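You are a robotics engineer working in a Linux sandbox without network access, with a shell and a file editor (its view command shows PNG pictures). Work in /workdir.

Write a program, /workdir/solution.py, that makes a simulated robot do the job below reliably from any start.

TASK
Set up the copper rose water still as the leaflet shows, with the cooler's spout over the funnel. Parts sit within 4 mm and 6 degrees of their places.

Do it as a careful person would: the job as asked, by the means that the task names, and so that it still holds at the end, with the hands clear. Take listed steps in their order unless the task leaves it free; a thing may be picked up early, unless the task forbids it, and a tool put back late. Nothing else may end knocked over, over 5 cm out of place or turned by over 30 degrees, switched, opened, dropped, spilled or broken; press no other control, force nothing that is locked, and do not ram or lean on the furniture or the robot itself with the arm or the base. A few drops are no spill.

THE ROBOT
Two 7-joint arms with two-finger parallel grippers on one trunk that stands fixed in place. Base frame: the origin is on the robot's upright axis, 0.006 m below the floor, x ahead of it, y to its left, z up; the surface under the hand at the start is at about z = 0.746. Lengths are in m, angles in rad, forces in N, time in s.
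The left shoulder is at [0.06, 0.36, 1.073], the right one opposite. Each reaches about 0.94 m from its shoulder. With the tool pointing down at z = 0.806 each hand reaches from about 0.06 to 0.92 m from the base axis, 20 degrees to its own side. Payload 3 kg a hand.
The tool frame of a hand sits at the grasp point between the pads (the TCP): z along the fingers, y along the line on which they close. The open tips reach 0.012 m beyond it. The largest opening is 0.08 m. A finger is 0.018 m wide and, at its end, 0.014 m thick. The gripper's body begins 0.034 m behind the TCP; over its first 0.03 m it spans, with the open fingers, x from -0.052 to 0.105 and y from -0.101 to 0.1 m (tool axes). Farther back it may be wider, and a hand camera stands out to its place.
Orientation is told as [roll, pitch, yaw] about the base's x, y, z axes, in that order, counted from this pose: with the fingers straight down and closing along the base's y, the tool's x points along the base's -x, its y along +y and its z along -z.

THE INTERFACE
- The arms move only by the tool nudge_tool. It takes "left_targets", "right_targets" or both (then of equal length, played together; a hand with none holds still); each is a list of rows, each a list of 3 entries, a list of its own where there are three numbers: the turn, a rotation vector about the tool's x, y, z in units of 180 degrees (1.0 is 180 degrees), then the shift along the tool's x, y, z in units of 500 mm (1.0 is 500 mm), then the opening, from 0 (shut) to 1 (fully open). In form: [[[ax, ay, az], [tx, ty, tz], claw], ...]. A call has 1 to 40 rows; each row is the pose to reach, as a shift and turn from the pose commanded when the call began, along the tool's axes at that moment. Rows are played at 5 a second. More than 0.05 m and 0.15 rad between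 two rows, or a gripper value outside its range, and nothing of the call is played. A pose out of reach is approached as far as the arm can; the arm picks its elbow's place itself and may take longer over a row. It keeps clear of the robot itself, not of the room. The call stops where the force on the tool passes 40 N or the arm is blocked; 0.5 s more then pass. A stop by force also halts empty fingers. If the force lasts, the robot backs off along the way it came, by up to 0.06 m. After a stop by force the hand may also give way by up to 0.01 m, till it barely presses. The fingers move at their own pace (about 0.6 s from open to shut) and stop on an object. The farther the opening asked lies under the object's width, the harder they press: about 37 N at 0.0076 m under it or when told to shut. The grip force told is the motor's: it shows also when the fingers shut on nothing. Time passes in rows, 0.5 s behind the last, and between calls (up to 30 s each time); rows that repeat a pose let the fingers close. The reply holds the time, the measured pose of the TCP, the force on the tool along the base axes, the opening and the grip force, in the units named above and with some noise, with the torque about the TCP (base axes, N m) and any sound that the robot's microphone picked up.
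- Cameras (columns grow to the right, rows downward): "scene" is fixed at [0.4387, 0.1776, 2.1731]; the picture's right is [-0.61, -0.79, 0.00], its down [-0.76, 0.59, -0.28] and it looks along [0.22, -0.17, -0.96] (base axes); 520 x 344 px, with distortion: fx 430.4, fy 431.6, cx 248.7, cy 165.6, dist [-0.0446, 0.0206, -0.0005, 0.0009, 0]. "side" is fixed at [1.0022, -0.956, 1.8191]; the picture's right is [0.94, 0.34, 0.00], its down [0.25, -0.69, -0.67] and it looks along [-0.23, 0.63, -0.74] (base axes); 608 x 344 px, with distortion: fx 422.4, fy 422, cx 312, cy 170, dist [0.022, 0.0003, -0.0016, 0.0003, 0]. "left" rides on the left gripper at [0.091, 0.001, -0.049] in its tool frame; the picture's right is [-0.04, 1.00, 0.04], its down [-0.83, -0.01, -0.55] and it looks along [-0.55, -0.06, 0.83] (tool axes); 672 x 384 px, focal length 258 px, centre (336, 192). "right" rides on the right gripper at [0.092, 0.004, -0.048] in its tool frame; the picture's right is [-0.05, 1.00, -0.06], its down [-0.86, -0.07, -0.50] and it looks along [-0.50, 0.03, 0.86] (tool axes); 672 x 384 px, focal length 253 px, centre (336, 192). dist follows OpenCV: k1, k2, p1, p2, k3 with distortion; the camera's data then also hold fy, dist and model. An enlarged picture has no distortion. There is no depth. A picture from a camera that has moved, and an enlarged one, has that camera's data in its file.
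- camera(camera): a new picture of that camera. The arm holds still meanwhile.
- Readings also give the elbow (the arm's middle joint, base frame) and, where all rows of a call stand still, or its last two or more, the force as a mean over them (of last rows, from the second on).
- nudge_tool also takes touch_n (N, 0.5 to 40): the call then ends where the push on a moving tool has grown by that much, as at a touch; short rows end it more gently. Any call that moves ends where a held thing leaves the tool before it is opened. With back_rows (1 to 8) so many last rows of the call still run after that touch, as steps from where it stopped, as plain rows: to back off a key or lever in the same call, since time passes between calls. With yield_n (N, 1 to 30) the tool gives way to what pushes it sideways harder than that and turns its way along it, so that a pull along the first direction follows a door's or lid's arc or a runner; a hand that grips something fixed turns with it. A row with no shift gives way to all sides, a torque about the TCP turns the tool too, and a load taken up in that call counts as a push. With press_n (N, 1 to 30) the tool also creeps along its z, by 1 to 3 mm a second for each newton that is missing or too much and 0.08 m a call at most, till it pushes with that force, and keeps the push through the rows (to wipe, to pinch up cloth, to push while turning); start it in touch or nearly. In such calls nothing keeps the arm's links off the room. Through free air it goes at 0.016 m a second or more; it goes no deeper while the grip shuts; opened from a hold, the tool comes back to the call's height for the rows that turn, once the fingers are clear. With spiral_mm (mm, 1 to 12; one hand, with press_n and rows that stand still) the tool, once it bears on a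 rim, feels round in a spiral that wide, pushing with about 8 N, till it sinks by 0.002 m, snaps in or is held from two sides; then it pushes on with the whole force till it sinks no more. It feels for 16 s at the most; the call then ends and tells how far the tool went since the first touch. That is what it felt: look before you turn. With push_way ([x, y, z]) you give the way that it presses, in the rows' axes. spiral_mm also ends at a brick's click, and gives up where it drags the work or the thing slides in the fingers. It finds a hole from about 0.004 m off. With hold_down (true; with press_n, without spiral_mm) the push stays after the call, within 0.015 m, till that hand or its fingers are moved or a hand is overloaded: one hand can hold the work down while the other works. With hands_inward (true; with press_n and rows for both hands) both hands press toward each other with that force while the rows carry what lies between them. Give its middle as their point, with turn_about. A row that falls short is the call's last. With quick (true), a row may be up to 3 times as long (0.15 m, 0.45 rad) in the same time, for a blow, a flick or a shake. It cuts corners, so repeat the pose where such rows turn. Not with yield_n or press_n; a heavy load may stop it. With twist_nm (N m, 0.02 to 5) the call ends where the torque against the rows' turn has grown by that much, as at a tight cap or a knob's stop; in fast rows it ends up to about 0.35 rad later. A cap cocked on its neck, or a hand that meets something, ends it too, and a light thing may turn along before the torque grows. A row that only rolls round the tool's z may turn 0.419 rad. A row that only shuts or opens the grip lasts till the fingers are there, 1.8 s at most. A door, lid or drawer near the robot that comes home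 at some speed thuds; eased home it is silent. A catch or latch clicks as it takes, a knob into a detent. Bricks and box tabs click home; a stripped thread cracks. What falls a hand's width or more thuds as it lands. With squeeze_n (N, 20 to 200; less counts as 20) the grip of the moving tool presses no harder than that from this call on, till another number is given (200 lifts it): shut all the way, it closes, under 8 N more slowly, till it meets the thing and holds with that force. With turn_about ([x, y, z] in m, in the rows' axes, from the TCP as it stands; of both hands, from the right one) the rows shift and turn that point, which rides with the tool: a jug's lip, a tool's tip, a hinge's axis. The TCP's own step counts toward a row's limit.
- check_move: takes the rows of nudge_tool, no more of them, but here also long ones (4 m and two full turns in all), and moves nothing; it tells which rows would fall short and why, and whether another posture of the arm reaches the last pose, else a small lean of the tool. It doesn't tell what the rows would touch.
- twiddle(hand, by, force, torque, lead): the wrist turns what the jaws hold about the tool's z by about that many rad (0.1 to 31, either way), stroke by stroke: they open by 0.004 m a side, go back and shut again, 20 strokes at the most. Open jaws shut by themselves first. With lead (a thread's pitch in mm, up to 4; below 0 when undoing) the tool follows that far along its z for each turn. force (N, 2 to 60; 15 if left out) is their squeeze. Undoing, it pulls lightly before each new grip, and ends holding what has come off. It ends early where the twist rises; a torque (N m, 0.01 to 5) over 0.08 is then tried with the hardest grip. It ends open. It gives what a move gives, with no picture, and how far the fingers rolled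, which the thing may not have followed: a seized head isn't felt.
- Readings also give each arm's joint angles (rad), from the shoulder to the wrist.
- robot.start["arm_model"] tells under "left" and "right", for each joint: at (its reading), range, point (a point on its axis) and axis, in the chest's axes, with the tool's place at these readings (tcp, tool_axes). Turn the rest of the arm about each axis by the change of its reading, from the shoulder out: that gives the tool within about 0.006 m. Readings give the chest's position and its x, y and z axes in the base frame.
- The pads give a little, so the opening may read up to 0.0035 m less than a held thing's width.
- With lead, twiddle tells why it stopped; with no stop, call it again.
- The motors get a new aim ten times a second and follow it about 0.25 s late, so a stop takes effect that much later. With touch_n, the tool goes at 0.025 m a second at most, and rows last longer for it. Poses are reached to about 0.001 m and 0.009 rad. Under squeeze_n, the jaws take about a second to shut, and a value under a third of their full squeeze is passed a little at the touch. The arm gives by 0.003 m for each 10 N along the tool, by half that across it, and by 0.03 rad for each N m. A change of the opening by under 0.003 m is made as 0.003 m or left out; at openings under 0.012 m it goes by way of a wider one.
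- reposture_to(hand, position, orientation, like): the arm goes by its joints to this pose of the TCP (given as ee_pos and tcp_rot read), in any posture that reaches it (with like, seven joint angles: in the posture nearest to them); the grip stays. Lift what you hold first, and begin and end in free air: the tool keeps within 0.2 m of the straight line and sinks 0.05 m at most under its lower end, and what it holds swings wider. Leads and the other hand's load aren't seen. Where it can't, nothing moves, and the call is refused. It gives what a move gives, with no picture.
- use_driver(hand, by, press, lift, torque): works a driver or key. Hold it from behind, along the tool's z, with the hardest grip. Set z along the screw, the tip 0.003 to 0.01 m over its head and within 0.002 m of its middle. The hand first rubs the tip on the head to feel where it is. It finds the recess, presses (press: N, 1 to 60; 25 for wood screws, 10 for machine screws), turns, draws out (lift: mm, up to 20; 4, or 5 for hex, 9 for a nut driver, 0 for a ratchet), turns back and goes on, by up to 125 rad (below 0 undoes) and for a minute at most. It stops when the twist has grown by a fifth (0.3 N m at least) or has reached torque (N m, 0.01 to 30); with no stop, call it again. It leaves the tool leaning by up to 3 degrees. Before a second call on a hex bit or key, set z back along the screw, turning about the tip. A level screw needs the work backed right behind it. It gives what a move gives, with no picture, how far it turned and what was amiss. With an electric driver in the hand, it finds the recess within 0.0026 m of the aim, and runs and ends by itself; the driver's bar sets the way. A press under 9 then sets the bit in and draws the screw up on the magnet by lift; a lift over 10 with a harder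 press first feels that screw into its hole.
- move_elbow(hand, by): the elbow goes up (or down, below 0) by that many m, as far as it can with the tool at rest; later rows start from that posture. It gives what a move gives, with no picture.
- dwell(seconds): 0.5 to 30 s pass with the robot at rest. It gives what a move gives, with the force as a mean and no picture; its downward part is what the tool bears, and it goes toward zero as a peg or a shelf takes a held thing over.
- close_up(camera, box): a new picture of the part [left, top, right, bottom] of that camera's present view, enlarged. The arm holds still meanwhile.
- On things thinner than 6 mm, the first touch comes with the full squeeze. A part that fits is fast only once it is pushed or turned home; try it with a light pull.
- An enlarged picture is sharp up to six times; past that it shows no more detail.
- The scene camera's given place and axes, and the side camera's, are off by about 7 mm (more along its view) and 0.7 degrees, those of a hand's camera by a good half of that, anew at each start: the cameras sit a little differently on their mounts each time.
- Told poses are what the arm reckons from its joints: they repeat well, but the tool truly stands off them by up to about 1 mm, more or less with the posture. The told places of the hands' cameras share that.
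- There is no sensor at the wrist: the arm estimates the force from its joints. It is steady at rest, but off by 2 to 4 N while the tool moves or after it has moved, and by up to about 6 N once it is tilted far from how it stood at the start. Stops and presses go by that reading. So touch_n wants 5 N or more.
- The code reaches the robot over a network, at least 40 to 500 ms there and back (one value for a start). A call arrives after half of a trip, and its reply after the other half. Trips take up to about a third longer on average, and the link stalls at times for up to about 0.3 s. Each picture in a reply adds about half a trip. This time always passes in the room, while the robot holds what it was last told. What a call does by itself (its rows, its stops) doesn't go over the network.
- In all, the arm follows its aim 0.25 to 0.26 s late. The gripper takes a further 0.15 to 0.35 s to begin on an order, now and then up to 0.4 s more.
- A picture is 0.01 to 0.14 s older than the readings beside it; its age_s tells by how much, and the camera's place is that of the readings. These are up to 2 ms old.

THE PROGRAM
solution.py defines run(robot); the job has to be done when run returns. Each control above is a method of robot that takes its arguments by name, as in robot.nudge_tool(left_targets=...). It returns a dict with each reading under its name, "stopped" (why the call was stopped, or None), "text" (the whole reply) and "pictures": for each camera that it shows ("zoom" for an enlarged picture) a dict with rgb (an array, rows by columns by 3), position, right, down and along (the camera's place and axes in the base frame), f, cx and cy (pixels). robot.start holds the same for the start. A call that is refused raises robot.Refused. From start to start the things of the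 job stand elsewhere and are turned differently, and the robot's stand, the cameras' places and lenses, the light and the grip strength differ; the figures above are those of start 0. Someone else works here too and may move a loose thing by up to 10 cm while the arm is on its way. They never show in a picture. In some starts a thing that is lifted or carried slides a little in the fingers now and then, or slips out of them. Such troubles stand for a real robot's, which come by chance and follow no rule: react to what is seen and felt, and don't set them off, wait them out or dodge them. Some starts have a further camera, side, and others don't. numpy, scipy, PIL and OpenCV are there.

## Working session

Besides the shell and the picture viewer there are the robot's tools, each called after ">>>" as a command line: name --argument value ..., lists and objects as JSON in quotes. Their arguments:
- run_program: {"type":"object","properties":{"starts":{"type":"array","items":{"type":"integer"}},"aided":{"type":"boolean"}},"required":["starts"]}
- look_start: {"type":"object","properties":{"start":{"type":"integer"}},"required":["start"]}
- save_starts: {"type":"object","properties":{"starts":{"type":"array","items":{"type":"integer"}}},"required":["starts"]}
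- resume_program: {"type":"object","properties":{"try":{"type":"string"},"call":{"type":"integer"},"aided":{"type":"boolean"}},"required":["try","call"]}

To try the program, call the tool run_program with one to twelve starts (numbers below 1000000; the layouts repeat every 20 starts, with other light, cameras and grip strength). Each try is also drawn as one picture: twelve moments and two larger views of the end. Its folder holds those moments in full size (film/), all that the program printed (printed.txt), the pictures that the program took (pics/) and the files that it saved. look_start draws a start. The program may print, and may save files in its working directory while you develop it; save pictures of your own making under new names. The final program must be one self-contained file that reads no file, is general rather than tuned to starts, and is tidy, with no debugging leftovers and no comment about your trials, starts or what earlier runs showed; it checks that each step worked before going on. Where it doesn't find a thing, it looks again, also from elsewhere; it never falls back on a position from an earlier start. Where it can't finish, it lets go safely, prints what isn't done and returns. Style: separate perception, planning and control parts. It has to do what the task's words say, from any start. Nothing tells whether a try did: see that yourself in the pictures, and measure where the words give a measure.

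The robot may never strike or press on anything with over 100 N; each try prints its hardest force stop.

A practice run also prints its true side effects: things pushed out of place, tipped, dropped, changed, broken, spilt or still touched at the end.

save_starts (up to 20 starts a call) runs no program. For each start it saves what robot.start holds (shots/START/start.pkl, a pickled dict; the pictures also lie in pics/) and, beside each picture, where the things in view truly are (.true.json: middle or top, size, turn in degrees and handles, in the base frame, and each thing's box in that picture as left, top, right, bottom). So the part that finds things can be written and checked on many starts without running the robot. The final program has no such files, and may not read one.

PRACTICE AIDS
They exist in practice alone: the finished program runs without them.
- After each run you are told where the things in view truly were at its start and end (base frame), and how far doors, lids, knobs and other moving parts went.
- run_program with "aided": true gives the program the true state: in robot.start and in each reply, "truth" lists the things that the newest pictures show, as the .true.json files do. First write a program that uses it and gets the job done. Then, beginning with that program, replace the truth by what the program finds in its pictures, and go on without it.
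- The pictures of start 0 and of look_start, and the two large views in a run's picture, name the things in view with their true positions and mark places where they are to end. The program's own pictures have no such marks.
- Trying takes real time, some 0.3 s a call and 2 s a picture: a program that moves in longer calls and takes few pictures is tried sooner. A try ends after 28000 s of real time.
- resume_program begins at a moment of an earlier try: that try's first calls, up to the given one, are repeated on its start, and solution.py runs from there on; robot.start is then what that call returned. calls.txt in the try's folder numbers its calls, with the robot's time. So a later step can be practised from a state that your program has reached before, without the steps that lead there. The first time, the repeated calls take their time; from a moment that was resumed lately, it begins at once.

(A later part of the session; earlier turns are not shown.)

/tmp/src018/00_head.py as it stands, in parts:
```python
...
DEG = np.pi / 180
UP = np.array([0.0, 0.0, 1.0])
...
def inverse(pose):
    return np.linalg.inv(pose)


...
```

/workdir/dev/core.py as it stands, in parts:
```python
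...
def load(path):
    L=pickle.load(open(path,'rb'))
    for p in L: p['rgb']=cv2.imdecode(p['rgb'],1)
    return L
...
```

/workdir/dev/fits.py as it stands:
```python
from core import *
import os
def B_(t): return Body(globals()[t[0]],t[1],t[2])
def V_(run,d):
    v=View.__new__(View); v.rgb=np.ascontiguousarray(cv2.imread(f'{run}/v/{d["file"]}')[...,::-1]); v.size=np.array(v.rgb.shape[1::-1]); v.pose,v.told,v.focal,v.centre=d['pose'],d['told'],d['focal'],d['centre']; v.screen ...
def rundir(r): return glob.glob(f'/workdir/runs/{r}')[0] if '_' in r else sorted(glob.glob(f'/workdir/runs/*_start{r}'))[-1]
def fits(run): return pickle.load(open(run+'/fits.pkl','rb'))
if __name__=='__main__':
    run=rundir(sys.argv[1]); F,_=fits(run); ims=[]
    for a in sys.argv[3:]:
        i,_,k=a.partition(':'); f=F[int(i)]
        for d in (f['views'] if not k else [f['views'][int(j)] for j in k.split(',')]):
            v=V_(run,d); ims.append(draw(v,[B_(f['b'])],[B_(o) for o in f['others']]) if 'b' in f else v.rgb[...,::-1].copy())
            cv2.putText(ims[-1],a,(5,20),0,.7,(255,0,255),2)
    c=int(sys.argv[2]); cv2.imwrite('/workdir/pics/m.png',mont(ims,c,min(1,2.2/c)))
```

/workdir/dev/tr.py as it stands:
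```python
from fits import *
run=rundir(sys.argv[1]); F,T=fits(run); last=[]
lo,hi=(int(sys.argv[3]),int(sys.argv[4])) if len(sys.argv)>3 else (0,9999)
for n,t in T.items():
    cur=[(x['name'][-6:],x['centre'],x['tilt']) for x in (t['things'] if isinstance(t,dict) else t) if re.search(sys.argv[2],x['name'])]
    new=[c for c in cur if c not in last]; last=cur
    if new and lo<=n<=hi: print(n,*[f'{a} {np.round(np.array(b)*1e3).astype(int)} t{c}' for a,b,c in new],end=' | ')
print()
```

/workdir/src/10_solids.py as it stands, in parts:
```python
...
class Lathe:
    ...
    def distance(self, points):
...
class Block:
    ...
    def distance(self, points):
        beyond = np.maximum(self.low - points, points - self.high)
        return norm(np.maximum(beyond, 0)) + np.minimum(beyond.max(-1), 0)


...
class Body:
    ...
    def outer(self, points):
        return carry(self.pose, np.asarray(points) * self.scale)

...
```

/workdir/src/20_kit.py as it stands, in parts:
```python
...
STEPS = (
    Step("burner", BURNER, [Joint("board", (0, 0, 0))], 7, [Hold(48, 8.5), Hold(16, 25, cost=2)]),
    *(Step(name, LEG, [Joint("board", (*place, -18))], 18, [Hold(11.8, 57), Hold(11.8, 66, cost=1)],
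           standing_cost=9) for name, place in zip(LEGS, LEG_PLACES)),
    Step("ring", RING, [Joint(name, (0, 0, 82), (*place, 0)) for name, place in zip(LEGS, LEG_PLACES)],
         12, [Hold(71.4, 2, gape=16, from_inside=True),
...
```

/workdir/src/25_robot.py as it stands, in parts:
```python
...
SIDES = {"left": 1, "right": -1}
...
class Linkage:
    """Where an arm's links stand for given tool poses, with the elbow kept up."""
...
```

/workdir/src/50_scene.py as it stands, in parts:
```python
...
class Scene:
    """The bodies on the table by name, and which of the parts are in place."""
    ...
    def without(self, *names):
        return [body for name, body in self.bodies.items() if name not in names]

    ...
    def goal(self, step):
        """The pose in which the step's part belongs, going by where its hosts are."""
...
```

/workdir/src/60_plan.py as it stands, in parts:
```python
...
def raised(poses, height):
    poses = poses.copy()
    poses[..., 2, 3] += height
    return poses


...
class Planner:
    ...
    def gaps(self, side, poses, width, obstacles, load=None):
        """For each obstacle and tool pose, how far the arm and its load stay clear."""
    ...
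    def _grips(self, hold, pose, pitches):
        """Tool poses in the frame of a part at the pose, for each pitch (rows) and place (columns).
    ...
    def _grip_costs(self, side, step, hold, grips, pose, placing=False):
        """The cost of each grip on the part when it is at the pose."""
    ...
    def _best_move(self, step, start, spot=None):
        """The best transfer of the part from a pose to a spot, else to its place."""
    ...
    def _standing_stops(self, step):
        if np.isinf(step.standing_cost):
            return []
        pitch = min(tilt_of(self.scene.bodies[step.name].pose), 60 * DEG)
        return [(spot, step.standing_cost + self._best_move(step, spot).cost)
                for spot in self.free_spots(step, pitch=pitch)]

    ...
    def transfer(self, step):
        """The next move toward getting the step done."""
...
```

```bash
cd /workdir; for s in 1008 2009 3015 4018; do echo "--- $s"; grep -E 'SETBACK|NOTE|^ *[0-9]+ ==|leads|gone' runs/020_start$s/log.txt | grep -v "dropped for" | awk '{k=$2 $3 $4 $5 $6; if(k!=p) print; p=k}' | cut -c1-135 | head -48; done
```

```text
--- 1008
 131 == burner left hold 0 cost 4.2 pitch,yaw [ -12. -170.] 
 177 == first leg right hold 0 cost 3.6 pitch,yaw [-12.   90.3] 
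 181 SETBACK the left hand was stopped on its way
 222 == first leg right hold 0 cost 3.6 pitch,yaw [-12.   90.3] 
 246 NOTE FORCED first leg c125 [713.   61.4 832. ] fall 45
 290   leads first leg [712.   60.  787.2] [ 872.  -696.   749.2] [ 949.  -697.   749.2] [ 759.  -692.   749.2]
 303   NOTE fallen #18 LEG q 0.92 [712.8  60.9 787.6] tilt 0
 304 == first leg right hold 0 cost 3.5 pitch,yaw [-12.1   1.7] 
 338 == second leg left hold 0 cost 3.4 pitch,yaw [-6.  60.3] 
 375 == third leg right hold 0 cost 3.3 pitch,yaw [-6.  20.3] 
 414 == ring left hold 0 cost 3.6 pitch,yaw [-12.   -8.6] 
 468 == boiler left hold 0 cost 1.7 pitch,yaw [-12. -10.] 
 491 NOTE FORCED boiler c306 [841.2  45.9 882.1] fall 105
 541   leads boiler [896.  40. 777.] [ 775.  -125.   805.4] [ 587.  -334.   805.4] [ 745.  -155.   805.4]
 564   NOTE fallen #60 BOILER q 0.82 [895.1  40.  777.6] tilt 0
 564 == boiler left hold 0 cost 5.5 pitch,yaw [  42.1 -178.4] 
 613 == sieve plate right hold 0 cost 3.0 pitch,yaw [0. 0.] 
 655 SETBACK the sieve plate is not where it was
 718   gone 0.55 pipe rack #78
 718   gone 0.55 petal sieve #79
 718   gone 0.55 burner #80
 718   gone 0.55 third leg #81
 718   gone 0.55 ring #82
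 718   gone 0.55 boiler #83
 718   gone 0.55 sieve plate #84
 719   gone 0.5 petal sieve #85
 719   gone 0.5 burner #86
 719   gone 0.5 third leg #87
 719   gone 0.5 boiler #88
 719   gone 0.5 sieve plate #89
 720   gone 0.25 sieve plate #90
 724   leads sieve plate [ 759.  -160.   778.6] [ 800.  -220.   797.4] [ 765.  -201.   778.6] [ 708.  -186.   778.6]
 761   NOTE fallen #91 PLATE q 0.40 [ 762.5 -165.7  745.2] tilt 95
 787   NOTE fallen #92 PLATE q 0.43 [754.5 -47.1 824.2] tilt 54
 818   NOTE fallen #93 PLATE q 0.62 [ 805.4 -213.4  736.5] tilt 161
 849   NOTE fallen #94 PLATE q 0.44 [ 767.2 -178.9  737.9] tilt 103
 876   NOTE fallen #95 PLATE q 0.36 [ 751.3 -187.5  748.4] tilt 41
 884   leads petal sieve [ 741.  -422.   768.7] [ 612.  -409.   786.5] [959.  -41.  786.5] [967.   28.  781.9]
 918   NOTE fallen #96 PETALS q 0.56 [ 741.9 -420.6  768.5] tilt 0
 948   NOTE fallen #97 PETALS q 0.37 [ 608.4 -387.5  747.6] tilt 176
 977   NOTE fallen #98 PETALS q 0.26 [981.5 -49.1 778.2] tilt 102
1008   NOTE fallen #99 PETALS q 0.37 [1001.5   22.   782.6] tilt 85
1008 SETBACK the sieve plate was not found
1076   gone 0.55 pipe rack #101
1076   gone 0.55 burner #102
1076   gone 0.55 third leg #103
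1076   gone 0.55 ring #104
1076   gone 0.55 boiler #105
--- 2009
 137 == burner left hold 0 cost 5.0 pitch,yaw [ 24. -60.] 
 193 == first leg right hold 0 cost 4.2 pitch,yaw [  18.  -101.9] 
 256 == second leg right hold 0 cost 3.8 pitch,yaw [-12.  -61.9] 
 284 NOTE FORCED second leg c137 [ 848.1 -298.5  834.6] fall 46
 332   leads second leg [ 848.  -300.   788.7] [1048.  -728.   770.3] [ 550.  -696.   770.3] [849. -71. 810.]
 352   NOTE fallen #24 LEG q 0.95 [ 848.2 -298.9  788.6] tilt 0
 352 == second leg right hold 0 cost 3.7 pitch,yaw [-12.1   2.2] 
 392 == third leg right hold 0 cost 3.3 pitch,yaw [ 0.  -1.9] 
 440 == ring left hold 0 cost 6.4 pitch,yaw [36.  95.6] 
 505 == boiler left hold 0 cost 2.5 pitch,yaw [  24. -170.] 
 545 == sieve plate left hold 0 cost 3.6 pitch,yaw [24.  0.] 
 573 NOTE FORCED sieve plate c321 [837.2  99.5 806.2] fall 28
 619   gone 0.55 burner #68
 624   leads sieve plate [832.  104.  778.1] [ 527.  -691.   779.7] [ 538.  -401.   779.7] [ 481.  -535.   779.7]
 645   NOTE fallen #69 PLATE q 0.83 [833.1 103.  777.7] tilt 0
 645 == sieve plate left hold 0 cost 3.9 pitch,yaw [  24.1 -142.4] 
 691 == column left hold 1 cost 4.3 pitch,yaw [24. 40.] 
 742 == petal sieve right hold 0 cost 3.0 pitch,yaw [ 12. -10.] 
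 767   gone 0.25 petal sieve #89
 767 SETBACK the petal sieve is not where it was
 809   gone 0.55 petal sieve #91
 809   gone 0.5 petal sieve #92
 810   gone 0.25 petal sieve #93
 820   leads petal sieve [ 572.  -205.   769.4] [609. -27. 788.] [ 710. -533.  788.] [617.  35. 788.]
 844   NOTE fallen #94 PETALS q 0.69 [ 573.3 -206.4  769.4] tilt 0
 845 == petal sieve right hold 0 cost 3.0 pitch,yaw [ 12.  -30.7] 
 894 == dome right hold 0 cost 1.8 pitch,yaw [12.  0.] 
 944 == phial right hold 0 cost 2.9 pitch,yaw [ 6. 40.] 
 973 NOTE FORCED phial c544 [ 787.2 -266.3  833.6] fall 60
1012   gone 0.55 column #118
1015   leads phial [ 788.  -265.   794.5] [ 799.  -289.   759.5]
1032   NOTE fallen #119 PHIAL q 0.87 [ 788.1 -266.1  794.4] tilt 0
1033 == phial right hold 0 cost 2.9 pitch,yaw [ 6.  -4.7] 
1067 == pillar right hold 0 cost 2.4 pitch,yaw [-6.  -2.2] 
1106 == funnel right hold 0 cost 2.5 pitch,yaw [ 0.  47.8] 
1150 == cooler right hold 0 cost 3.5 pitch,yaw [  6.  -59.4] 
1207 == coil right hold 0 cost 2.1 pitch,yaw [6. 0.] 
1233 NOTE FORCED coil c715 [672.4 -88.3 920.2] fall 136
1271   gone 0.55 burner #161
1271   gone 0.55 column #162
1284   leads coil [ 759.  -102.   789.1] [ 745.  -145.   789.1] [ 804.  -116.   789.1] [763.  -27.  789.1]
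1310   NOTE fallen #163 COIL q 0.56 [794.6 -56.9 795.4] tilt 84
1331   NOTE fallen #164 COIL q 0.59 [ 779.1 -173.7  892.7] tilt 166
1331 SETBACK no hand can bring the coil to its place
1375   gone 0.55 burner #167
1389   leads coil [ 799.  -113.   789.1] [ 763.  -130.   805.7] [ 733.  -151.   789.1] [ 840.  -143.   789.1]
1413   NOTE fallen #168 COIL q 0.54 [ 778.9 -108.8  825.4] tilt 98
1431   NOTE fallen #169 COIL q 0.60 [ 778.8 -174.9  892.2] tilt 168
--- 3015
 134 == board left hold 0 cost 4.0 pitch,yaw [  24.  -134.8] SPOT [812.9  44.8 759.9] board
 165 == burner left hold 0 cost 4.6 pitch,yaw [  12. -160.] 
 196 == first leg left hold 0 cost 3.9 pitch,yaw [18.  73.5] 
 242 == second leg left hold 0 cost 3.4 pitch,yaw [  0.  -66.5] 
 276 == third leg left hold 0 cost 4.2 pitch,yaw [ 18.  -46.5] 
 301 NOTE FORCED third leg c165 [635.5 108.1 872.5] fall 89
 339   gone 0.55 phial #36
 339   gone 0.5 phial #37
 340   gone 0.25 phial #38
 346   leads third leg [625.   52.  744.9] [762.   60.  783.1] [843.   72.  803.6] [ 873.  -631.   744.9]
 364   NOTE fallen #39 LEG q 0.94 [625.3  52.5 744.2] tilt 90
 365   leads phial [656.   31.  768.3]
 380   NOTE fallen #40 PHIAL q 0.81 [656.7  29.6 767.3] tilt 0
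 381 == third leg left hold 1 cost 14.0 pitch,yaw [  36.  -107.9] 
 395 SETBACK the hand met something on its way down to the third leg
 437 == third leg left hold 1 cost 14.1 pitch,yaw [  36.  -107.9] 
 456 SETBACK the hand met something on its way down to the third leg
 498 == third leg left hold 1 cost 14.0 pitch,yaw [  36.  -107.9] 
 517 SETBACK the hand met something on its way down to the third leg
 560 == phial left hold 0 cost 15.7 pitch,yaw [ 5.9 -2.7] SPOT [697.  447.2 739.5]
 595 == third leg left hold 0 cost 9.7 pitch,yaw [  42.  -107.8] 
 634 == ring left hold 1 cost 17.5 pitch,yaw [  42.  -142.6] SPOT [615.7   7.4 739.5]
 673 == ring left hold 0 cost 3.7 pitch,yaw [ 12.2 -85. ] 
 722 == boiler left hold 0 cost 1.7 pitch,yaw [-12.  30.] 
 757 == sieve plate right hold 0 cost 3.7 pitch,yaw [24.  0.] 
 805 == column left hold 0 cost 3.6 pitch,yaw [12. -0.] 
 838 NOTE FORCED column c525 [736.6 227.5 797.6] fall 29
 844   load #110 q 0.15 rot [ -0.  -15.7  -0. ] foot [15.5 -0.4  5.1] tilt [-15.7  -0.3] NOTE column slid
 844 SETBACK the column was not made out in the fingers
 907   leads column [612.   33.  768.3] [842.  -25.  787.8] [ 785.  -250.   788.7] [ 863.  -268.   787.8]
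 931   NOTE fallen #112 COLUMN q 0.80 [612.8  34.  767.6] tilt 0
 931 == column left hold 0 cost 3.6 pitch,yaw [12.1  3.9] 
 978 == petal sieve left hold 0 cost 3.1 pitch,yaw [-12. -50.] 
1014 == dome left hold 0 cost 1.8 pitch,yaw [12. -0.] 
1062 SETBACK no hand can bring the phial to its place
1100   gone 0.55 burner #139
1103   leads phial [699.  448.  768.3]
1117   NOTE fallen #140 PHIAL q 0.80 [698.  447.7 767.3] tilt 0
1121 SETBACK no hand can bring the phial to its place
1158   gone 0.55 burner #143
1161   leads phial [700.  448.  768.3] [571.  479.  775.5]
1177   NOTE fallen #144 PHIAL q 0.78 [698.  447.6 767.2] tilt 0
1180 SETBACK no hand can bring the phial to its place
1220   leads phial [697.  448.  768.3] [571.  499.  788.7]
1236   NOTE fallen #147 PHIAL q 0.81 [698.1 447.7 767.3] tilt 0
1240 SETBACK no hand can bring the phial to its place
1284   leads phial [700.  448.  768.3] [571.  503.  788.7]
1301   NOTE fallen #150 PHIAL q 0.80 [698.6 447.7 768.4] tilt 0
--- 4018
 133 == board right hold 1 cost 2.8 pitch,yaw [-6.  -4.4] SPOT [803.4  23.7 770.6] board
 170 SETBACK the board is not where it was
 209   gone 0.55 board #6
 217 == burner left hold 0 cost 4.6 pitch,yaw [ 18. -60.] 
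 258 == first leg left hold 0 cost 5.5 pitch,yaw [30.  80.3] 
 302 == second leg left hold 0 cost 3.6 pitch,yaw [  -6.  -109.7] 
 336 == third leg right hold 0 cost 3.7 pitch,yaw [-12.   10.3] 
 372 == ring left hold 0 cost 4.4 pitch,yaw [-18.   -9.3] 
 411 NOTE FORCED ring c237 [863.1 156.4 852. ] fall 98
 452   leads ring [867.  156.  754.4] [926.  103.  754.4] [797.  173.  754.4] [947.  188.  754.4]
 470   NOTE fallen #48 RING q 0.73 [868.4 156.1 754.3] tilt 0
 470 == ring left hold 0 cost 5.3 pitch,yaw [-18.3 -55.9] 
 510 == boiler left hold 0 cost 1.9 pitch,yaw [18.  0.] 
 553 == sieve plate left hold 0 cost 3.6 pitch,yaw [18.  0.] 
 593 == column left hold 0 cost 4.1 pitch,yaw [  18. -120.] 
 629 == petal sieve left hold 0 cost 3.5 pitch,yaw [24. 50.] 
 660 NOTE FORCED petal sieve c411 [ 775.7    9.2 1000.3] fall 225
 716   leads petal sieve [628.  142.  767.9] [717.  143.  793.5] [ 769.  -383.   793.5] [653.  175.  772.7]
 738   NOTE fallen #90 PETALS q 0.66 [625.3 148.5 774.8] tilt 0
 738 == petal sieve left hold 0 cost 3.5 pitch,yaw [23.8 35.4] 
 789 == dome left hold 0 cost 2.3 pitch,yaw [ 18. -10.] 
 820   load #105 q 0.87 rot [ 0.  -0.5 -0. ] foot [ 0.7  0.4 -4.4] tilt [-0.8  0. ] NOTE dome slid
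 833 == phial right hold 0 cost 3.0 pitch,yaw [-6. 80.] 
 875 == pillar right hold 0 cost 2.7 pitch,yaw [-12.   82.2] 
 909 == funnel right hold 0 cost 2.9 pitch,yaw [ -6.  -67.8] 
 936 NOTE FORCED funnel c581 [ 758.7 -189.6  816. ] fall 49
 973   gone 0.55 burner #130
 982   leads funnel [ 699.  -247.   761.2] [ 781.  -367.   761.2] [ 627. -196.  782.] [ 959. -153.  782.]
1001   NOTE fallen #131 FUNNEL q 0.70 [ 703.6 -245.8  766.7] tilt 179
1002 SETBACK no hand can bring the funnel to its place
1038   gone 0.55 burner #134
1038   gone 0.55 funnel #135
1039   gone 0.5 funnel #136
1047   leads funnel [ 704.  -245.   766.8] [ 776.  -355.   761.2] [ 627. -196.  782.] [ 683.  -317.   761.2]
1064   NOTE fallen #137 FUNNEL q 0.70 [ 703.4 -246.   766.9] tilt 179
1065 SETBACK no hand can bring the funnel to its place
1100   gone 0.55 burner #140
1100   gone 0.55 funnel #141
1101   gone 0.5 funnel #142
1108   leads funnel [ 703.  -245.   766.8] [ 777.  -359.   761.2] [ 627. -185.  782.] [ 683.  -317.   761.2]
1128   NOTE fallen #143 FUNNEL q 0.68 [ 703.4 -245.9  767. ] tilt 179
1128 SETBACK no hand can bring the funnel to its place
1164   gone 0.55 funnel #146
1165   gone 0.5 funnel #147
1174   leads funnel [ 705.  -245.   766.8] [ 627. -196.  782.] [ 769.  -359.   761.2] [ 761. -321.  782.]
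1191   NOTE fallen #148 FUNNEL q 0.70 [ 703.5 -245.9  766.6] tilt 179
1192 SETBACK no hand can bring the funnel to its place
1226   gone 0.55 burner #151
```

```bash
cd /workdir && awk '/== sieve plate/{f=1} f{print} /RESULT sieve/{if(f) exit}' runs/020_start1008/log.txt | cut -c1-175 | tail -n 22; python dev/tr.py 1008 'boiler|plate' 375 410; grep -h -A4 "RELEASE" runs/0{17,18,20}_start*/log.txt | grep -A4 -E "off \[[^]]* [3-9]\.[0-9 ]\] F" | grep -E "RELEASE|mv c" | sed -E 's/ q \[.*//; s/^ *[0-9]+ +//' | cut -c1-110 | head -60
```

```text
 623      mv c376 t850 r n14  [616.8 -17.9 895.6] [ 0.1 -0.2 -0.1] F [ 0.2 -1.3 -0.9] w 79.5 q [ 0.9  0.6 -0.4  1.8  0.3  0.8  0.4] 
 624   fit #71 sieve plate 1 q 0.84 d [-0.3  0.5 -0.5] at [591.4 -17.7 776.6] tilt [0. 0.] yaw 0.0
 625      mv c378 t854 r n7  [592.6 -17.8 861.9] [ 0.1 -0.2 -0.1] F [ 0.3 -1.7  0.2] w 30.0 q [ 0.9  0.6 -0.4  1.9  0.3  0.7  0.4] 
 626      mv c379 t855 r n4  [591.1 -18.3 862. ] [ 0.1 -0.2 -0.1] F [ 1.1 -1.7 -0.8] w 30.0 q [ 0.9  0.6 -0.4  1.9  0.3  0.7  0.4] 
 627   fit #72 sieve plate 1 q 0.92 d [ 0.  -0.   0.3] at [591.5 -17.7 776.9] tilt [0. 0.] yaw 0.0
 629      mv c382 t858 r n13 {'touch_n': 10} [591.3 -17.5 812.1] [ 0.1 -0.2 -0.1] F [-0.6 -0.7 -0.1] w 30.0 q [ 0.9  0.7 -0.3  1.9  0.3  0.7  0.4] 
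 629   fit #73 sieve plate 1 q 0.91 d [-0.1  0.3  0. ] at [591.3 -17.4 776.9] tilt [0. 0.] yaw 0.0
 630      mv c384 t860 r n5  [591.  -17.5 812.1] [-0.1  0.3 -0.1] F [-0.5 -0.4  0.3] w 10.7 q [ 0.9  0.7 -0.3  1.9  0.3  0.7  0.4] 
 632      mv c385 t863 r n9  [591.5 -17.6 842.3] [-0.1  0.3 -0.1] F [ 0.3 -1.  -2.5] w 10.7 q [ 0.9  0.6 -0.4  1.9  0.3  0.7  0.4] 
 633   load #74 q 0.91 rot [-0.  0.  0.] foot [-0.2 -0.4  0.1] tilt [0. 0.] 
 637      mv c387 t868 r n20  [756.3 -49.9 981.3] [0.  0.4 4.4] F [ 0.9 -1.1 -1.2] w 10.7 q [ 0.6  0.8 -0.4  1.1  0.3  1.3  0.2] 
 638   load #75 q 0.93 rot [-0.2 -0.   0. ] foot [-0.3  0.2  0.2] tilt [0.1 0.1] 
 640      mv c389 t870 r n9 {'touch_n': 7} [756.6 -50.7 959.7] [0.  0.4 4.4] F [ 1.2 -1.   1.1] w 10.7 q [ 0.6  0.9 -0.4  1.1  0.3  1.2  0.2] 
 643      mv c390 t874 r n18 {'touch_n': 7} [756.8 -50.4 924.7] [0.  0.4 4.4] F [ 0.  -1.   0.3] w 10.7 q [ 0.7  0.9 -0.4  1.1  0.3  1.2  0.2] 
 646      mv c391 t878 r n17 {'touch_n': 7} [756.3 -50.6 897.5] [0.  0.4 4.4] F [ 1.3 -1.3  1.1] w 10.7 q [ 0.7  0.9 -0.4  1.2  0.3  1.1  0.2] 
 646   RELEASE off [-0.1  0.1  4.1] F [ 1.3 -1.3  1.1]
 650      mv c392 t880 r n5  [756.2 -50.6 897.5] [0.  0.4 4.4] F [ 1.2 -1.1  1.3] w 15.2 q [ 0.7  0.9 -0.4  1.2  0.3  1.1  0.2] 
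 653      mv c394 t883 r n10  [755.6 -50.8 937.1] [0.  0.4 4.4] F [ 0.3  0.8 -2.1] w 15.2 q [ 0.7  0.9 -0.4  1.1  0.3  1.2  0.2] 
 654      mv c395 t885 r n7  [780.5 -48.9 975.5] [0.  0.4 4.4] F [ 1.6 -2.5 -1.8] w 15.2 q [ 0.6  1.  -0.4  0.8  0.3  1.4  0.2] 
 655   fit #76 sieve plate 2 q 0.28 d [-0.6 -0.9  0.5] at [755.6 -51.5 859.1] tilt [-0.5  1.2] yaw 4.5
 655 SETBACK the sieve plate is not where it was
 655   RESULT sieve plate off [0. 0. 0.] tilt 0.0 yaw 0.0 q 0.28
384  plate [591 -18 778] t0 | 385  plate [592 -18 808] t0 | 387  plate [756 -50 947] t0 | 389  plate [756 -50 925] t0 | 390  plate [757 -50 890] t0 | 391  plate [756 -50 863] t0 | 392  plate [756 -50 859] t0 | 394 boiler [756 -51 895] t0  plate [756 -51 898] t0 | 395 boiler [780 -49 933] t2  plate [780 -49 937] t2 | 397 boiler [776 -51 993] t2  plate [776 -51 996] t2 | 398 boiler [ 601 -380  987] t2  plate [ 600 -380  991] t2 | 399  plate [ 600 -380  990] t2 | 400 boiler [ 740 -426  987] t10  plate [ 740 -426  991] t10 | 402 boiler [ 774 -322  989] t21  plate [ 767 -321  990] t21 | 404 boiler [ 680 -179  986] t2  plate [ 682 -172  990] t2 | 406 boiler [ 620 -140  987] t1  plate [ 627 -140  990] t1 | 408 boiler [ 720 -180  987] t1  plate [ 722 -187  990] t1 | 409 boiler [ 720 -180  986] t1 | 410 boiler [ 451 -360 1287] t1  plate [ 458 -360 1291] t1 | 
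RELEASE off [-0.3  0.5  4.9] F [-1.3  0.1  2. ]
mv c225 t538 r n5  [802.4  -1.9 907.4] [   1.    18.1 -165.1] F [-1.4  0.1  2.5] w 16.3
mv c227 t541 r n10  [802.5  -2.8 947.5] [   1.    18.1 -165.1] F [-0.3  0.1  1.7] w 16.3
mv c228 t544 r n9  [802.   -2.6 977.1] [   1.    18.1 -165.1] F [-1.1 -0.3 -0.1] w 16.3
RELEASE off [ 0.4 -0.1  4.7] F [-2.  1.  1.]
mv c233 t560 l n5  [824.4 -46.8 906.2] [  0.2  29.9 173.8] F [-2.   1.1  1.5] w 16.3
mv c235 t563 l n10  [824.2 -46.5 945.8] [  0.2  29.9 173.8] F [-1.5  0.5  0.2] w 16.3
mv c236 t566 l n9  [824.1 -46.3 976. ] [  0.2  29.9 173.8] F [ 0.6 -0.5  0.8] w 16.3
RELEASE off [-0.1 -0.1  4.9] F [-0.4 -0.5  1. ]
mv c229 t544 l n5  [824.    5.7 892.1] [  0.7  17.9 156.2] F [-0.5 -0.4  1.4] w 15.8
mv c231 t547 l n10  [824.1   6.  931.5] [  0.7  17.9 156.2] F [-1.3 -0.4 -1.4] w 15.8
mv c232 t550 l n9  [823.9   5.9 961.9] [  0.7  17.8 156.2] F [-0.3 -0.8 -1.3] w 15.8
RELEASE off [-0.3 -0.9  4.4] F [0.4 1.9 1.6]
mv c269 t658 l n5  [799.6  -3.  890. ] [  0.2  17.6 159.1] F [0.4 1.8 2. ] w 15.6
mv c271 t661 l n10  [799.3  -3.1 929.9] [  0.2  17.6 159.1] F [-1.4  1.7  1.9] w 15.6
mv c272 t663 l n9  [799.7  -3.1 960. ] [  0.2  17.5 159.1] F [-1.   1.3  1.4] w 15.6
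RELEASE off [0.2 0.3 5.1] F [-0.6 -1.2  0.7]
mv c270 t636 r n5  [825.3 -62.  909.3] [   0.3   18.  -167.2] F [-0.6 -1.2  1.1] w 16.8
mv c272 t639 r n10  [824.7 -62.  949.2] [   0.3   18.  -167.2] F [-0.1 -2.   0.5] w 16.8
mv c273 t642 r n8  [766.7 -74.6 960. ] [   0.3   18.  -167.3] F [ 1.3 -1.7 -0.8] w 16.8
RELEASE off [0.6 0.4 4.9] F [-0.7 -0.5  0.3]
mv c271 t628 l n5  [824.    6.7 892.1] [ -0.7  18.2 155.3] F [-1.  -0.6  0.3] w 15.5
mv c273 t630 l n10  [823.9   6.4 931.9] [ -0.7  18.1 155.3] F [-0.5 -0.2 -0.5] w 15.5
mv c274 t633 l n8  [769.9  30.7 944.3] [ -0.4  17.8 155.4] F [-0.9 -0.3  0.3] w 15.5
RELEASE off [-0.7 -0.3  5.4] F [-0.8  0.4 -0.5]
mv c269 t597 l n5  [834.  -48.  904.2] [  0.3  30.3 152.5] F [-1.   0.3  0. ] w 16.5
mv c271 t600 l n10  [834.  -47.7 943.7] [  0.3  30.3 152.5] F [-1.7  0.1 -0.7] w 16.5
mv c272 t602 l n9  [766.9 -11.2 940.7] [  0.3  30.3 152.5] F [0.  3.  1.2] w 16.5
RELEASE off [-0.1  0.4  4.8] F [1.3 0.3 1.4]
mv c262 t627 l n5  [794.2  -3.9 900.4] [  0.6  17.9 156. ] F [1.3 0.4 1.7] w 16.4
mv c264 t630 l n10  [794.3  -4.  940.7] [  0.6  17.9 156. ] F [-1.4 -0.3 -0.2] w 16.4
mv c265 t632 l n8  [741.4  21.  950.8] [  0.3  17.7 155.9] F [ 0.6 -0.4  1.1] w 16.4
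RELEASE off [ 1.  -0.4  4.4] F [ 0.3 -1.   0.7]
mv c288 t632 l n5  [817.1 139.5 905.9] [ -0.7  -6.2 -13.5] F [ 0.4 -0.9  1.1] w 16.6
mv c290 t634 l n10  [816.9 139.6 945.9] [ -0.7  -6.2 -13.5] F [0.9 0.1 0.7] w 16.6
mv c291 t636 l n6  [832.1 137.8 975.6] [ -0.7  -6.2 -13.5] F [ 1.6 -1.1  1.6] w 16.6
RELEASE off [0.5 0.1 4.8] F [1.3 0.5 1.4]
mv c315 t688 l n5  [816.9 140.8 909.4] [   0.1   24.  -122.8] F [1.4 0.6 1.7] w 16.3
mv c317 t691 l n10  [817.1 140.7 949.4] [   0.1   24.  -122.8] F [ 3.2 -0.7  0.2] w 16.3
mv c318 t694 l n8  [779.7  81.  952.3] [   0.1   24.  -122.8] F [0.9 1.2 1.6] w 16.3
RELEASE off [-0.1  0.1  4.1] F [ 1.3 -1.3  1.1]
mv c392 t880 r n5  [756.2 -50.6 897.5] [0.  0.4 4.4] F [ 1.2 -1.1  1.3] w 15.2
mv c394 t883 r n10  [755.6 -50.8 937.1] [0.  0.4 4.4] F [ 0.3  0.8 -2.1] w 15.2
mv c395 t885 r n7  [780.5 -48.9 975.5] [0.  0.4 4.4] F [ 1.6 -2.5 -1.8] w 15.2
RELEASE off [ 0.7 -0.3  4.2] F [ 0.   1.4 -3.7]
mv c384 t979 l n5  [802.7 -58.2 904.8] [ -1.1  24.2 154.2] F [ 0.3  1.8 -3.6] w 16.5
mv c386 t982 l n10  [802.5 -58.3 944.9] [ -1.1  24.2 154.2] F [-0.3  2.3 -1.6] w 16.5
mv c387 t984 l n8  [740.5 -30.3 960.6] [ -1.1  24.2 154.2] F [ 1.8  1.3 -3.1] w 16.5
RELEASE off [0.2 0.2 4.9] F [-1.8  0.3 -0.1]
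mv c498 t1142 r n5  [806.6  42.1 898.6] [   0.1   24.9 -160. ] F [-1.8  0.4  0.2] w 15.9
mv c500 t1145 r n10  [806.7  42.2 938.2] [   0.1   24.9 -160.1] F [-2.6  0.6 -1. ] w 15.9
mv c501 t1147 r n8  [741.8  18.6 950.5] [   0.1   24.9 -160.1] F [-2.1 -0.4 -0.7] w 15.9
RELEASE off [0.  0.4 4.7] F [ 1.5  0.4 -0.8]
mv c360 t802 l n5  [829.6  27.6 910.1] [  0.4  17.9 160.8] F [ 1.9  0.3 -0.9] w 16.3
mv c362 t804 l n10  [829.2  27.6 950.4] [  0.4  17.9 160.8] F [-0.2  1.4 -0.6] w 16.3
mv c363 t807 l n8  [774.5  47.8 972.3] [  0.4  17.9 160.8] F [ 0.3  1.2 -0.8] w 16.3
```

```bash
cd /workdir && for s in 1008 3015; do grep -B3 "SETBACK the left hand was stopped" runs/020_start$s/log.txt | cut -c1-215 | head -14; done
```

```text
 177 == first leg right hold 0 cost 3.6 pitch,yaw [-12.   90.3] 
 179      mv c79 t204 l n16  [ 621.7  124.6 1164.1] [  0.   -7.  -14.5] F [0.4 2.  0.1] w 54.0 q [ 0.7  0.1 -0.3  1.8  0.   1.2  0.1] 
 181      mv c80 t208 l n16  [ 445.5  357.  1330.3] [ 0.  -0.3  0.1] F [-0.7  0.1  0.9] w 54.0 q [ 0.6 -0.5 -0.4  1.9 -0.2  1.8  0.2] 
 181 SETBACK the left hand was stopped on its way
--
1776      mv c737 t2017 l n17  [ 619.9  -30.5 1029.8] [ 0.4  0.  -0.1] F [0.3 0.  0.8] w 79.9 q [ 2.9 -1.  -1.8  1.5 -0.9  1.4  1.1] 
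1778      elbow c739 {'hand': 'left', 'by': 0.0818913005420645} q [ 2.9 -1.  -1.8  1.5 -0.9  1.4  1.1] 
1781      mv c740 t2023 l n16  [ 650.4  -17.5 1030.2] [ 0.1  0.2 21. ] F [-1.1  0.4  1.5] w 79.9 q [ 2.9 -1.2 -1.6  1.4 -1.2  1.6  1.5] 
1781 SETBACK the left hand was stopped on its way
--
1818      mv c755 t2071 l n17  [ 620.1  -29.9 1030. ] [ 0.  -0.1 -0.2] F [-1.2  0.   0.9] w 79.9 q [ 2.9 -0.9 -1.8  1.5 -0.9  1.4  1.1] 
1820      elbow c757 {'hand': 'left', 'by': 0.07760668320803887} q [ 2.9 -0.9 -1.8  1.5 -0.9  1.4  1.1] 
1823      mv c758 t2077 l n16  [ 657.3  -13.4 1030.2] [-0.1  0.1 25. ] F [-2.  -0.1  1.7] w 79.9 q [ 2.9 -1.2 -1.6  1.4 -1.2  1.6  1.5] 
1823 SETBACK the left hand was stopped on its way
1399      mv c873 t2084 l n17  [ 619.9  -29.3 1030.2] [ 0.1 -0.1 -0.3] F [-0.5 -1.3 -0.7] w 79.5 q [ 2.9 -0.9 -1.8  1.5 -0.9  1.4  1.1] 
1400      elbow c875 {'hand': 'left', 'by': 0.07671279460992508} q [ 2.9 -0.9 -1.8  1.5 -0.9  1.4  1.1] 
1401      mv c876 t2087 l n16  [ 657.3  -12.9 1029.8] [ 0.   0.1 25.3] F [-0.7 -0.9  0.2] w 79.5 q [ 2.9 -1.2 -1.6  1.4 -1.2  1.6  1.5] 
1401 SETBACK the left hand was stopped on its way
--
1415      mv c891 t2117 l n17  [ 620.2  -29.6 1029.7] [-0.3  0.   0.1] F [-0.2 -0.5 -1.6] w 79.5 q [ 2.9 -0.9 -1.8  1.5 -0.9  1.4  1.1] 
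1416      elbow c893 {'hand': 'left', 'by': 0.07574806178939686} q [ 2.9 -0.9 -1.8  1.5 -0.9  1.4  1.1] 
1416      mv c894 t2120 l n16  [ 657.   -13.9 1030.8] [-0.2  0.1 25.3] F [-1.5 -0.7 -0.5] w 79.5 q [ 2.9 -1.2 -1.6  1.4 -1.2  1.6  1.5] 
1416 SETBACK the left hand was stopped on its way
1417      mv c895 t2121 l n14 {'touch_n': 14} [ 657.4  -13.  1036.7] [-0.2  0.1 25.2] F [-1.5 -0.2 -1.2] w 79.5 q [ 2.9 -1.2 -1.6  1.3 -1.2  1.6  1.5] 
1417      elbow c896 {'hand': 'left', 'by': 0.1144635629622528} q [ 2.9 -1.2 -1.6  1.3 -1.2  1.6  1.5] 
1418      mv c897 t2123 l n13  [ 658.3  -11.5 1042.5] [-0.2  0.1 25.2] F [-1.2 -0.5 -2.1] w 79.5 q [ 2.9 -1.2 -1.6  1.3 -1.2  1.6  1.5] 
1418 SETBACK the left hand was stopped on its way
```

```bash
cd /workdir && sq(){ sed -E 's/ q \[[^]]*\]//; s/^ *[0-9]+ +//; s/ +/ /g' | cut -c1-150; }; for s in 4018 3015; do awk '/== board/{f=1} f{print} /RESULT board/{if(f) exit}' runs/020_start$s/log.txt | sq | tail -n 10; done; grep -m1 -A1 "fit #[0-9]* board 2" <(awk '/== burner/{f=1} f' runs/020_start4018/log.txt) | sq; awk '/^ 381 == third/{f=1} f{print} /SETBACK/{if(f) exit}' runs/020_start3015/log.txt | sq;  awk '/^ 595 == third/{f=1} f{print} /RESULT/{if(f) exit}' runs/020_start3015/log.txt | sq | tail -n 17; python dev/fits.py 4018 2 4
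```

```text
fit #3 board 1 q 0.92 d [ 0. 0. -0.1] at [825.1 -54.1 763.5] tilt [0. 0.] yaw -104.3
mv c60 t177 r n5 [ 797.5 -160.2 784.8] [-0.2 -6.1 -4.3] F [-1.8 -1.2 -0.5] w 40.6 
mv c61 t182 r n21 {'touch_n': 15} [ 832.3 -152.2 784.1] [-0.2 -5.9 19. ] F [-2.4 -0.3 -0.8] w 40.4 
RELEASE off [ 1.7 0.3 -1. ] F [-2.4 -0.3 -0.8]
mv c62 t185 r n5 [ 832.8 -152.2 784.6] [-0.2 -5.9 19.5] F [-1.3 -0.4 -1.5] w 51.3 
mv c64 t187 r n10 [ 832.8 -152.3 824.6] [-0.1 -5.9 19.5] F [-0.5 -0.3 -0.9] w 51.3 
mv c65 t190 r n11 [819.3 -42.7 882.4] [-0.1 -5.9 19.5] F [-1.6 -1.1 -0.9] w 51.3 
fit #4 board 2 q 0.37 d [6.4 0.3 1.3] at [822.1 -43.5 763.9] tilt [-0.4 -0.3] yaw -84.9
SETBACK the board is not where it was
RESULT board off [ 1.7 0.3 -1. ] tilt 0.2 yaw -0.6 q 0.37
mv c57 t173 l n13 {'touch_n': 10} [797.5 29. 774.2] [ 0. 23.9 -134.8] F [-1.7 -0.3 2. ] w 71.1 
fit #3 board 1 q 0.90 d [-0.1 0.1 -0. ] at [846.4 -17.1 751.6] tilt [0. 0.] yaw -44.7
mv c59 t175 l n5 [797.4 29.1 774.2] [ 0. 23.9 -134.8] F [-2. 0.1 2.1] w 53.4 
mv c60 t178 l n14 {'touch_n': 15} [811.4 44.5 774.5] [ 0.1 23.7 -158.4] F [-3.8 0.5 1.1] w 51.9 
RELEASE off [-0. 0.3 -1. ] F [-3.8 0.5 1.1]
mv c61 t180 l n5 [811.3 44.1 774.9] [ 0.1 23.7 -158.9] F [-1.8 -0.7 0.9] w 63.0 
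mv c63 t183 l n10 [811.1 43.5 815.2] [ 0.1 23.7 -158.9] F [-1.3 -1.4 -0.9] w 63.0 
mv c64 t186 l n10 [771.8 -43.2 849.7] [ 0.1 23.7 -158.9] F [-0.9 0.6 0. ] w 63.0 
fit #4 board 2 q 0.53 d [11.9 7.8 -0.6] at [849.5 -9.8 751.4] tilt [-0.1 -0.2] yaw -51.3
RESULT board off [-5.5 -2. -1.4] tilt 0.3 yaw 17.5 q 0.53
fit #8 board 2 q 0.92 d [0.1 0.2 1.4] at [830.6 -42.2 764. ] tilt [0. 0.1] yaw -89.3
mv c99 t282 l n14 [695.4 190.9 888.6] [ 0.3 18. -120.5] F [ 1.8 -3.8 -0.9] w 80.0 
== third leg left hold 1 cost 14.0 pitch,yaw [ 36. -107.9] 
mv c211 t505 l n19 [787.1 -61.1 870.6] [ 0.1 -54.1 29.6] F [-2.5 0.4 1. ] w 79.8 
mv c213 t508 l n8 [751.7 -0.2 870.7] [ 0.1 -54.1 29.6] F [-3.3 0.1 2.2] w 79.8 
fit #42 board 2 q 0.93 d [-0.1 0.9 -0.1] at [850.1 -8.4 751.7] tilt [ 0. -0.1] yaw -50.3
elbow c215 {'hand': 'left', 'by': 0.026095337898110582} 
mv c216 t514 l n17 [661.4 -18.8 870.3] [ 0. -0.6 -51.7] F [-0.3 0.3 0.7] w 79.8 
mv c217 t517 l n16 [598.3 -32.6 826.1] [ -0.1 35.9 -108. ] F [-0.9 1.4 2. ] w 79.8 
fit #43 third leg 1 q 0.98 d [ 0.4 -0.2 0.3] at [625.6 52.3 744.5] tilt [-17.6 -54.5] yaw -17.8
mv c219 t521 l n8 [615.8 21.8 805.3] [ -0.1 35.9 -108. ] F [-2.1 -0.3 1.5] w 17.7 
fit #44 third leg 1 q 0.97 d [ 0. -0.1 -0.2] at [625.6 52.2 744.4] tilt [-17.6 -54.5] yaw -17.9
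mv c221 t523 l n14 {'touch_n': 10} [616. 21.4 784.4] [ 0. 35.9 -108. ] F [-1.2 -1.4 2.4] w 17.7 STOP stopped in row 7 (left hand): the force on the to
SETBACK the hand met something on its way down to the third leg
fit #66 third leg 1 q 0.97 d [ 0.2 0.1 -0.1] at [625.8 52.5 744.5] tilt [-17.6 -54.5] yaw -17.9
mv c373 t891 l n14 {'touch_n': 10} [618.3 29.3 755.3] [ 0.1 41.9 -107.6] F [-1.2 -0.6 2.3] w 28.5 
fit #67 third leg 1 q 0.96 d [-0. 0. -0.2] at [625.8 52.5 744.4] tilt [-17.6 -54.5] yaw -17.9
mv c375 t894 l n5 [618.4 29.2 755.6] [ 0.1 41.9 -107.6] F [-1. -0.4 2.9] w 9.9 
mv c376 t896 l n9 [618.2 29.6 784.8] [ 0.1 41.9 -107.6] F [-1.9 -0.7 -0.5] w 9.9 
load #68 q 0.96 rot [ 0.2 -0.1 0.2] foot [0.1 0.1 0. ] tilt [-17.4 -54.6] 
mv c378 t901 l n16 [722.5 6.9 830.6] [ -0.4 -8.1 -31.4] F [-0.8 -0.3 -1.2] w 9.9 
mv c379 t904 l n16 [805.3 -10.5 851.2] [ 0. -48.3 29.8] F [-2.4 0.1 1.4] w 9.9 
load #69 q 0.95 rot [ 0.7 -0.9 -0. ] foot [2. 1.2 0.6] tilt [-0.9 -0.6] 
mv c381 t907 l n9 {'touch_n': 7} [804.5 -11.4 830.2] [ -0.3 -47.2 30. ] F [-1.6 0.2 1.8] w 9.9 
mv c382 t910 l n17 {'touch_n': 7} [804.8 -10.6 810.1] [ -0.4 -47.2 30.1] F [-2.2 -0.1 2.4] w 9.9 STOP stopped in row 14 (left hand): the force on the 
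RELEASE off [0.6 0.2 0.1] F [-2.2 -0.1 2.4]
mv c383 t912 l n5 [804.8 -10.6 810.1] [ -0.4 -47.2 30.1] F [-2.4 0.2 2.1] w 21.0 
mv c385 t915 l n10 [805. -11. 849.6] [ -0.4 -47.2 30.1] F [-2.2 1.5 0.6] w 21.0 
mv c386 t918 l n9 [753.6 -39.4 883.1] [ -0.4 -47.2 30.1] F [-1.5 -0.5 2.1] w 21.0 
fit #70 third leg 2 q 0.98 d [-0.1 -0.5 0.1] at [814.9 -5.1 785.8] tilt [0.4 0.1] yaw 119.7
RESULT third leg off [-0.4 -0.6 0.1] tilt 0.4 yaw 0.0 q 0.98
```

View /workdir/pics/m.png

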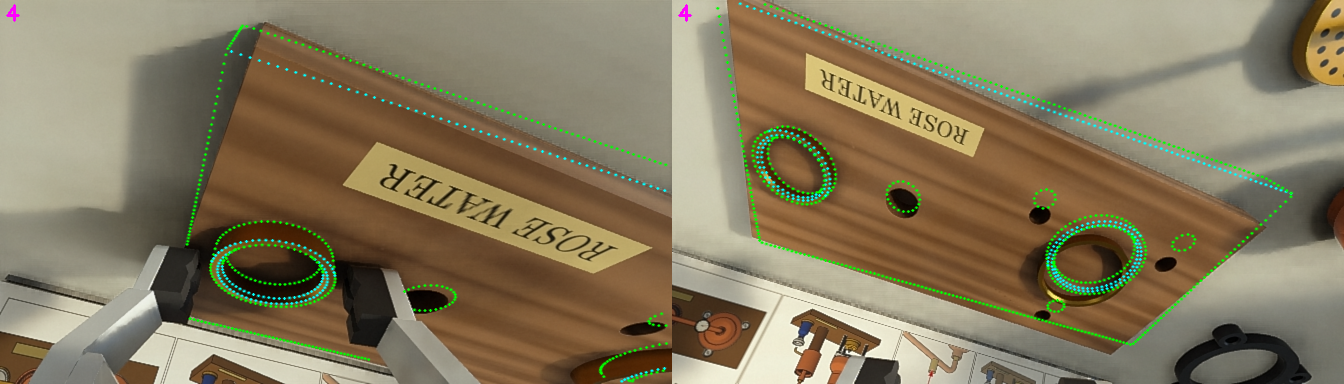

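```bash
cd /workdir && cat >> dev/fits.py <<'E'
st0=pickle.load(open('/workdir/shots/0/start.pkl','rb'))
def S_(f):
    S=Scene({n:B_(b) for n,b in f['bodies'].items()},list(f['installed']),scale=f['scale'],level=f['level']); return S,Planner(S,{h:Linkage(h,st0) for h in SIDES})
def step_(n): return next(s for s in STEPS if s.name==n)
E
cat > /tmp/a.py <<'E'
import sys; sys.path.insert(0,'/workdir/dev')
from fits import *
F,T=fits(rundir('3015'))
S,P=S_(F[41]); t=P.transfer(step_('third leg')); tool=S.bodies['third leg'].pose@t.grip
H=np.arange(0,.051,.005); g=P.gaps('left',np.array([raised(tool,h) for h in H]),.0177,S.without())
for n,r in zip(S.bodies,g):
    if r.min()<.015: print(n,r*1e3)
print(inverse(raised(tool,.028))@np.r_[S.bodies['phial'].outer([0,0,.062]),1], inverse(raised(tool,.028))@np.r_[S.bodies['phial'].outer([0,0,.043]),1])
i=[i for i,f in enumerate(F) if f['kind']=='plan' and f['name']=='phial'][0]; S,P=S_(F[i]); st=step_('phial'); p=S.bodies['phial'].pose
print('direct',P._best_move(st,p).cost,'self',P._best_move(st,p,p).cost,[(s[:3,3],c) for s,c in P._standing_stops(st)], S.goal(st)[:3,3])
for side in SIDES:
  for hold in st.holds:
    G=P._grips(hold,p,np.arange(-54,55,6)*DEG); print(side,P._grip_costs(side,st,hold,G,S.goal(st),True).min(1))
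print({n:round(b.distance(S.goal(st)[:3,3]+.04*UP)*1e3) for n,b in S.bodies.items() if b.distance(S.goal(st)[:3,3]+.04*UP)<.13})
E
python /tmp/a.py; python dev/fits.py 3015 2 44 66
```

```text
table [ 1.42  6.42 11.42 16.42 21.42 26.42 31.42 36.42 41.42 46.42 51.42]
petal sieve [ 5.64  9.15 12.91 16.87 20.99 25.23 29.58 32.64 35.97 39.56 43.36]
third leg [ 1.81  2.21  4.34  7.72 11.77 16.16 20.74 25.44 30.21 35.03 39.89]
phial [0.42 0.42 0.42 0.42 0.42 0.42 1.67 3.25 5.75 5.81 6.45]
[0.02 0.04 0.   1.  ] [0.01 0.04 0.02 1.  ]
direct inf self 2.095509667096911 [(array([ 0.62, -0.03,  0.74]), inf), (array([ 0.72, -0.07,  0.74]), inf), (array([0.7 , 0.29, 0.74]), inf), (array([ 0.67, -0.55,  0.74]), inf), (array([0.7 , 0.39, 0.74]), inf), (array([ 0.69, -0.45,  0.74]), inf)] [ 0.92 -0.09  0.76]
left [inf inf inf inf inf inf inf inf inf inf inf inf inf inf inf inf inf inf inf]
left [inf inf inf inf inf inf inf inf inf inf inf inf inf inf inf inf inf inf inf]
right [inf inf inf inf inf inf inf inf inf inf inf inf inf inf inf inf inf inf inf]
right [inf inf inf inf inf inf inf inf inf inf inf inf inf inf inf inf inf inf inf]
{'table': 59, 'leaflet': 126, 'board': 35, 'third leg': 126, 'ring': 123}
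```

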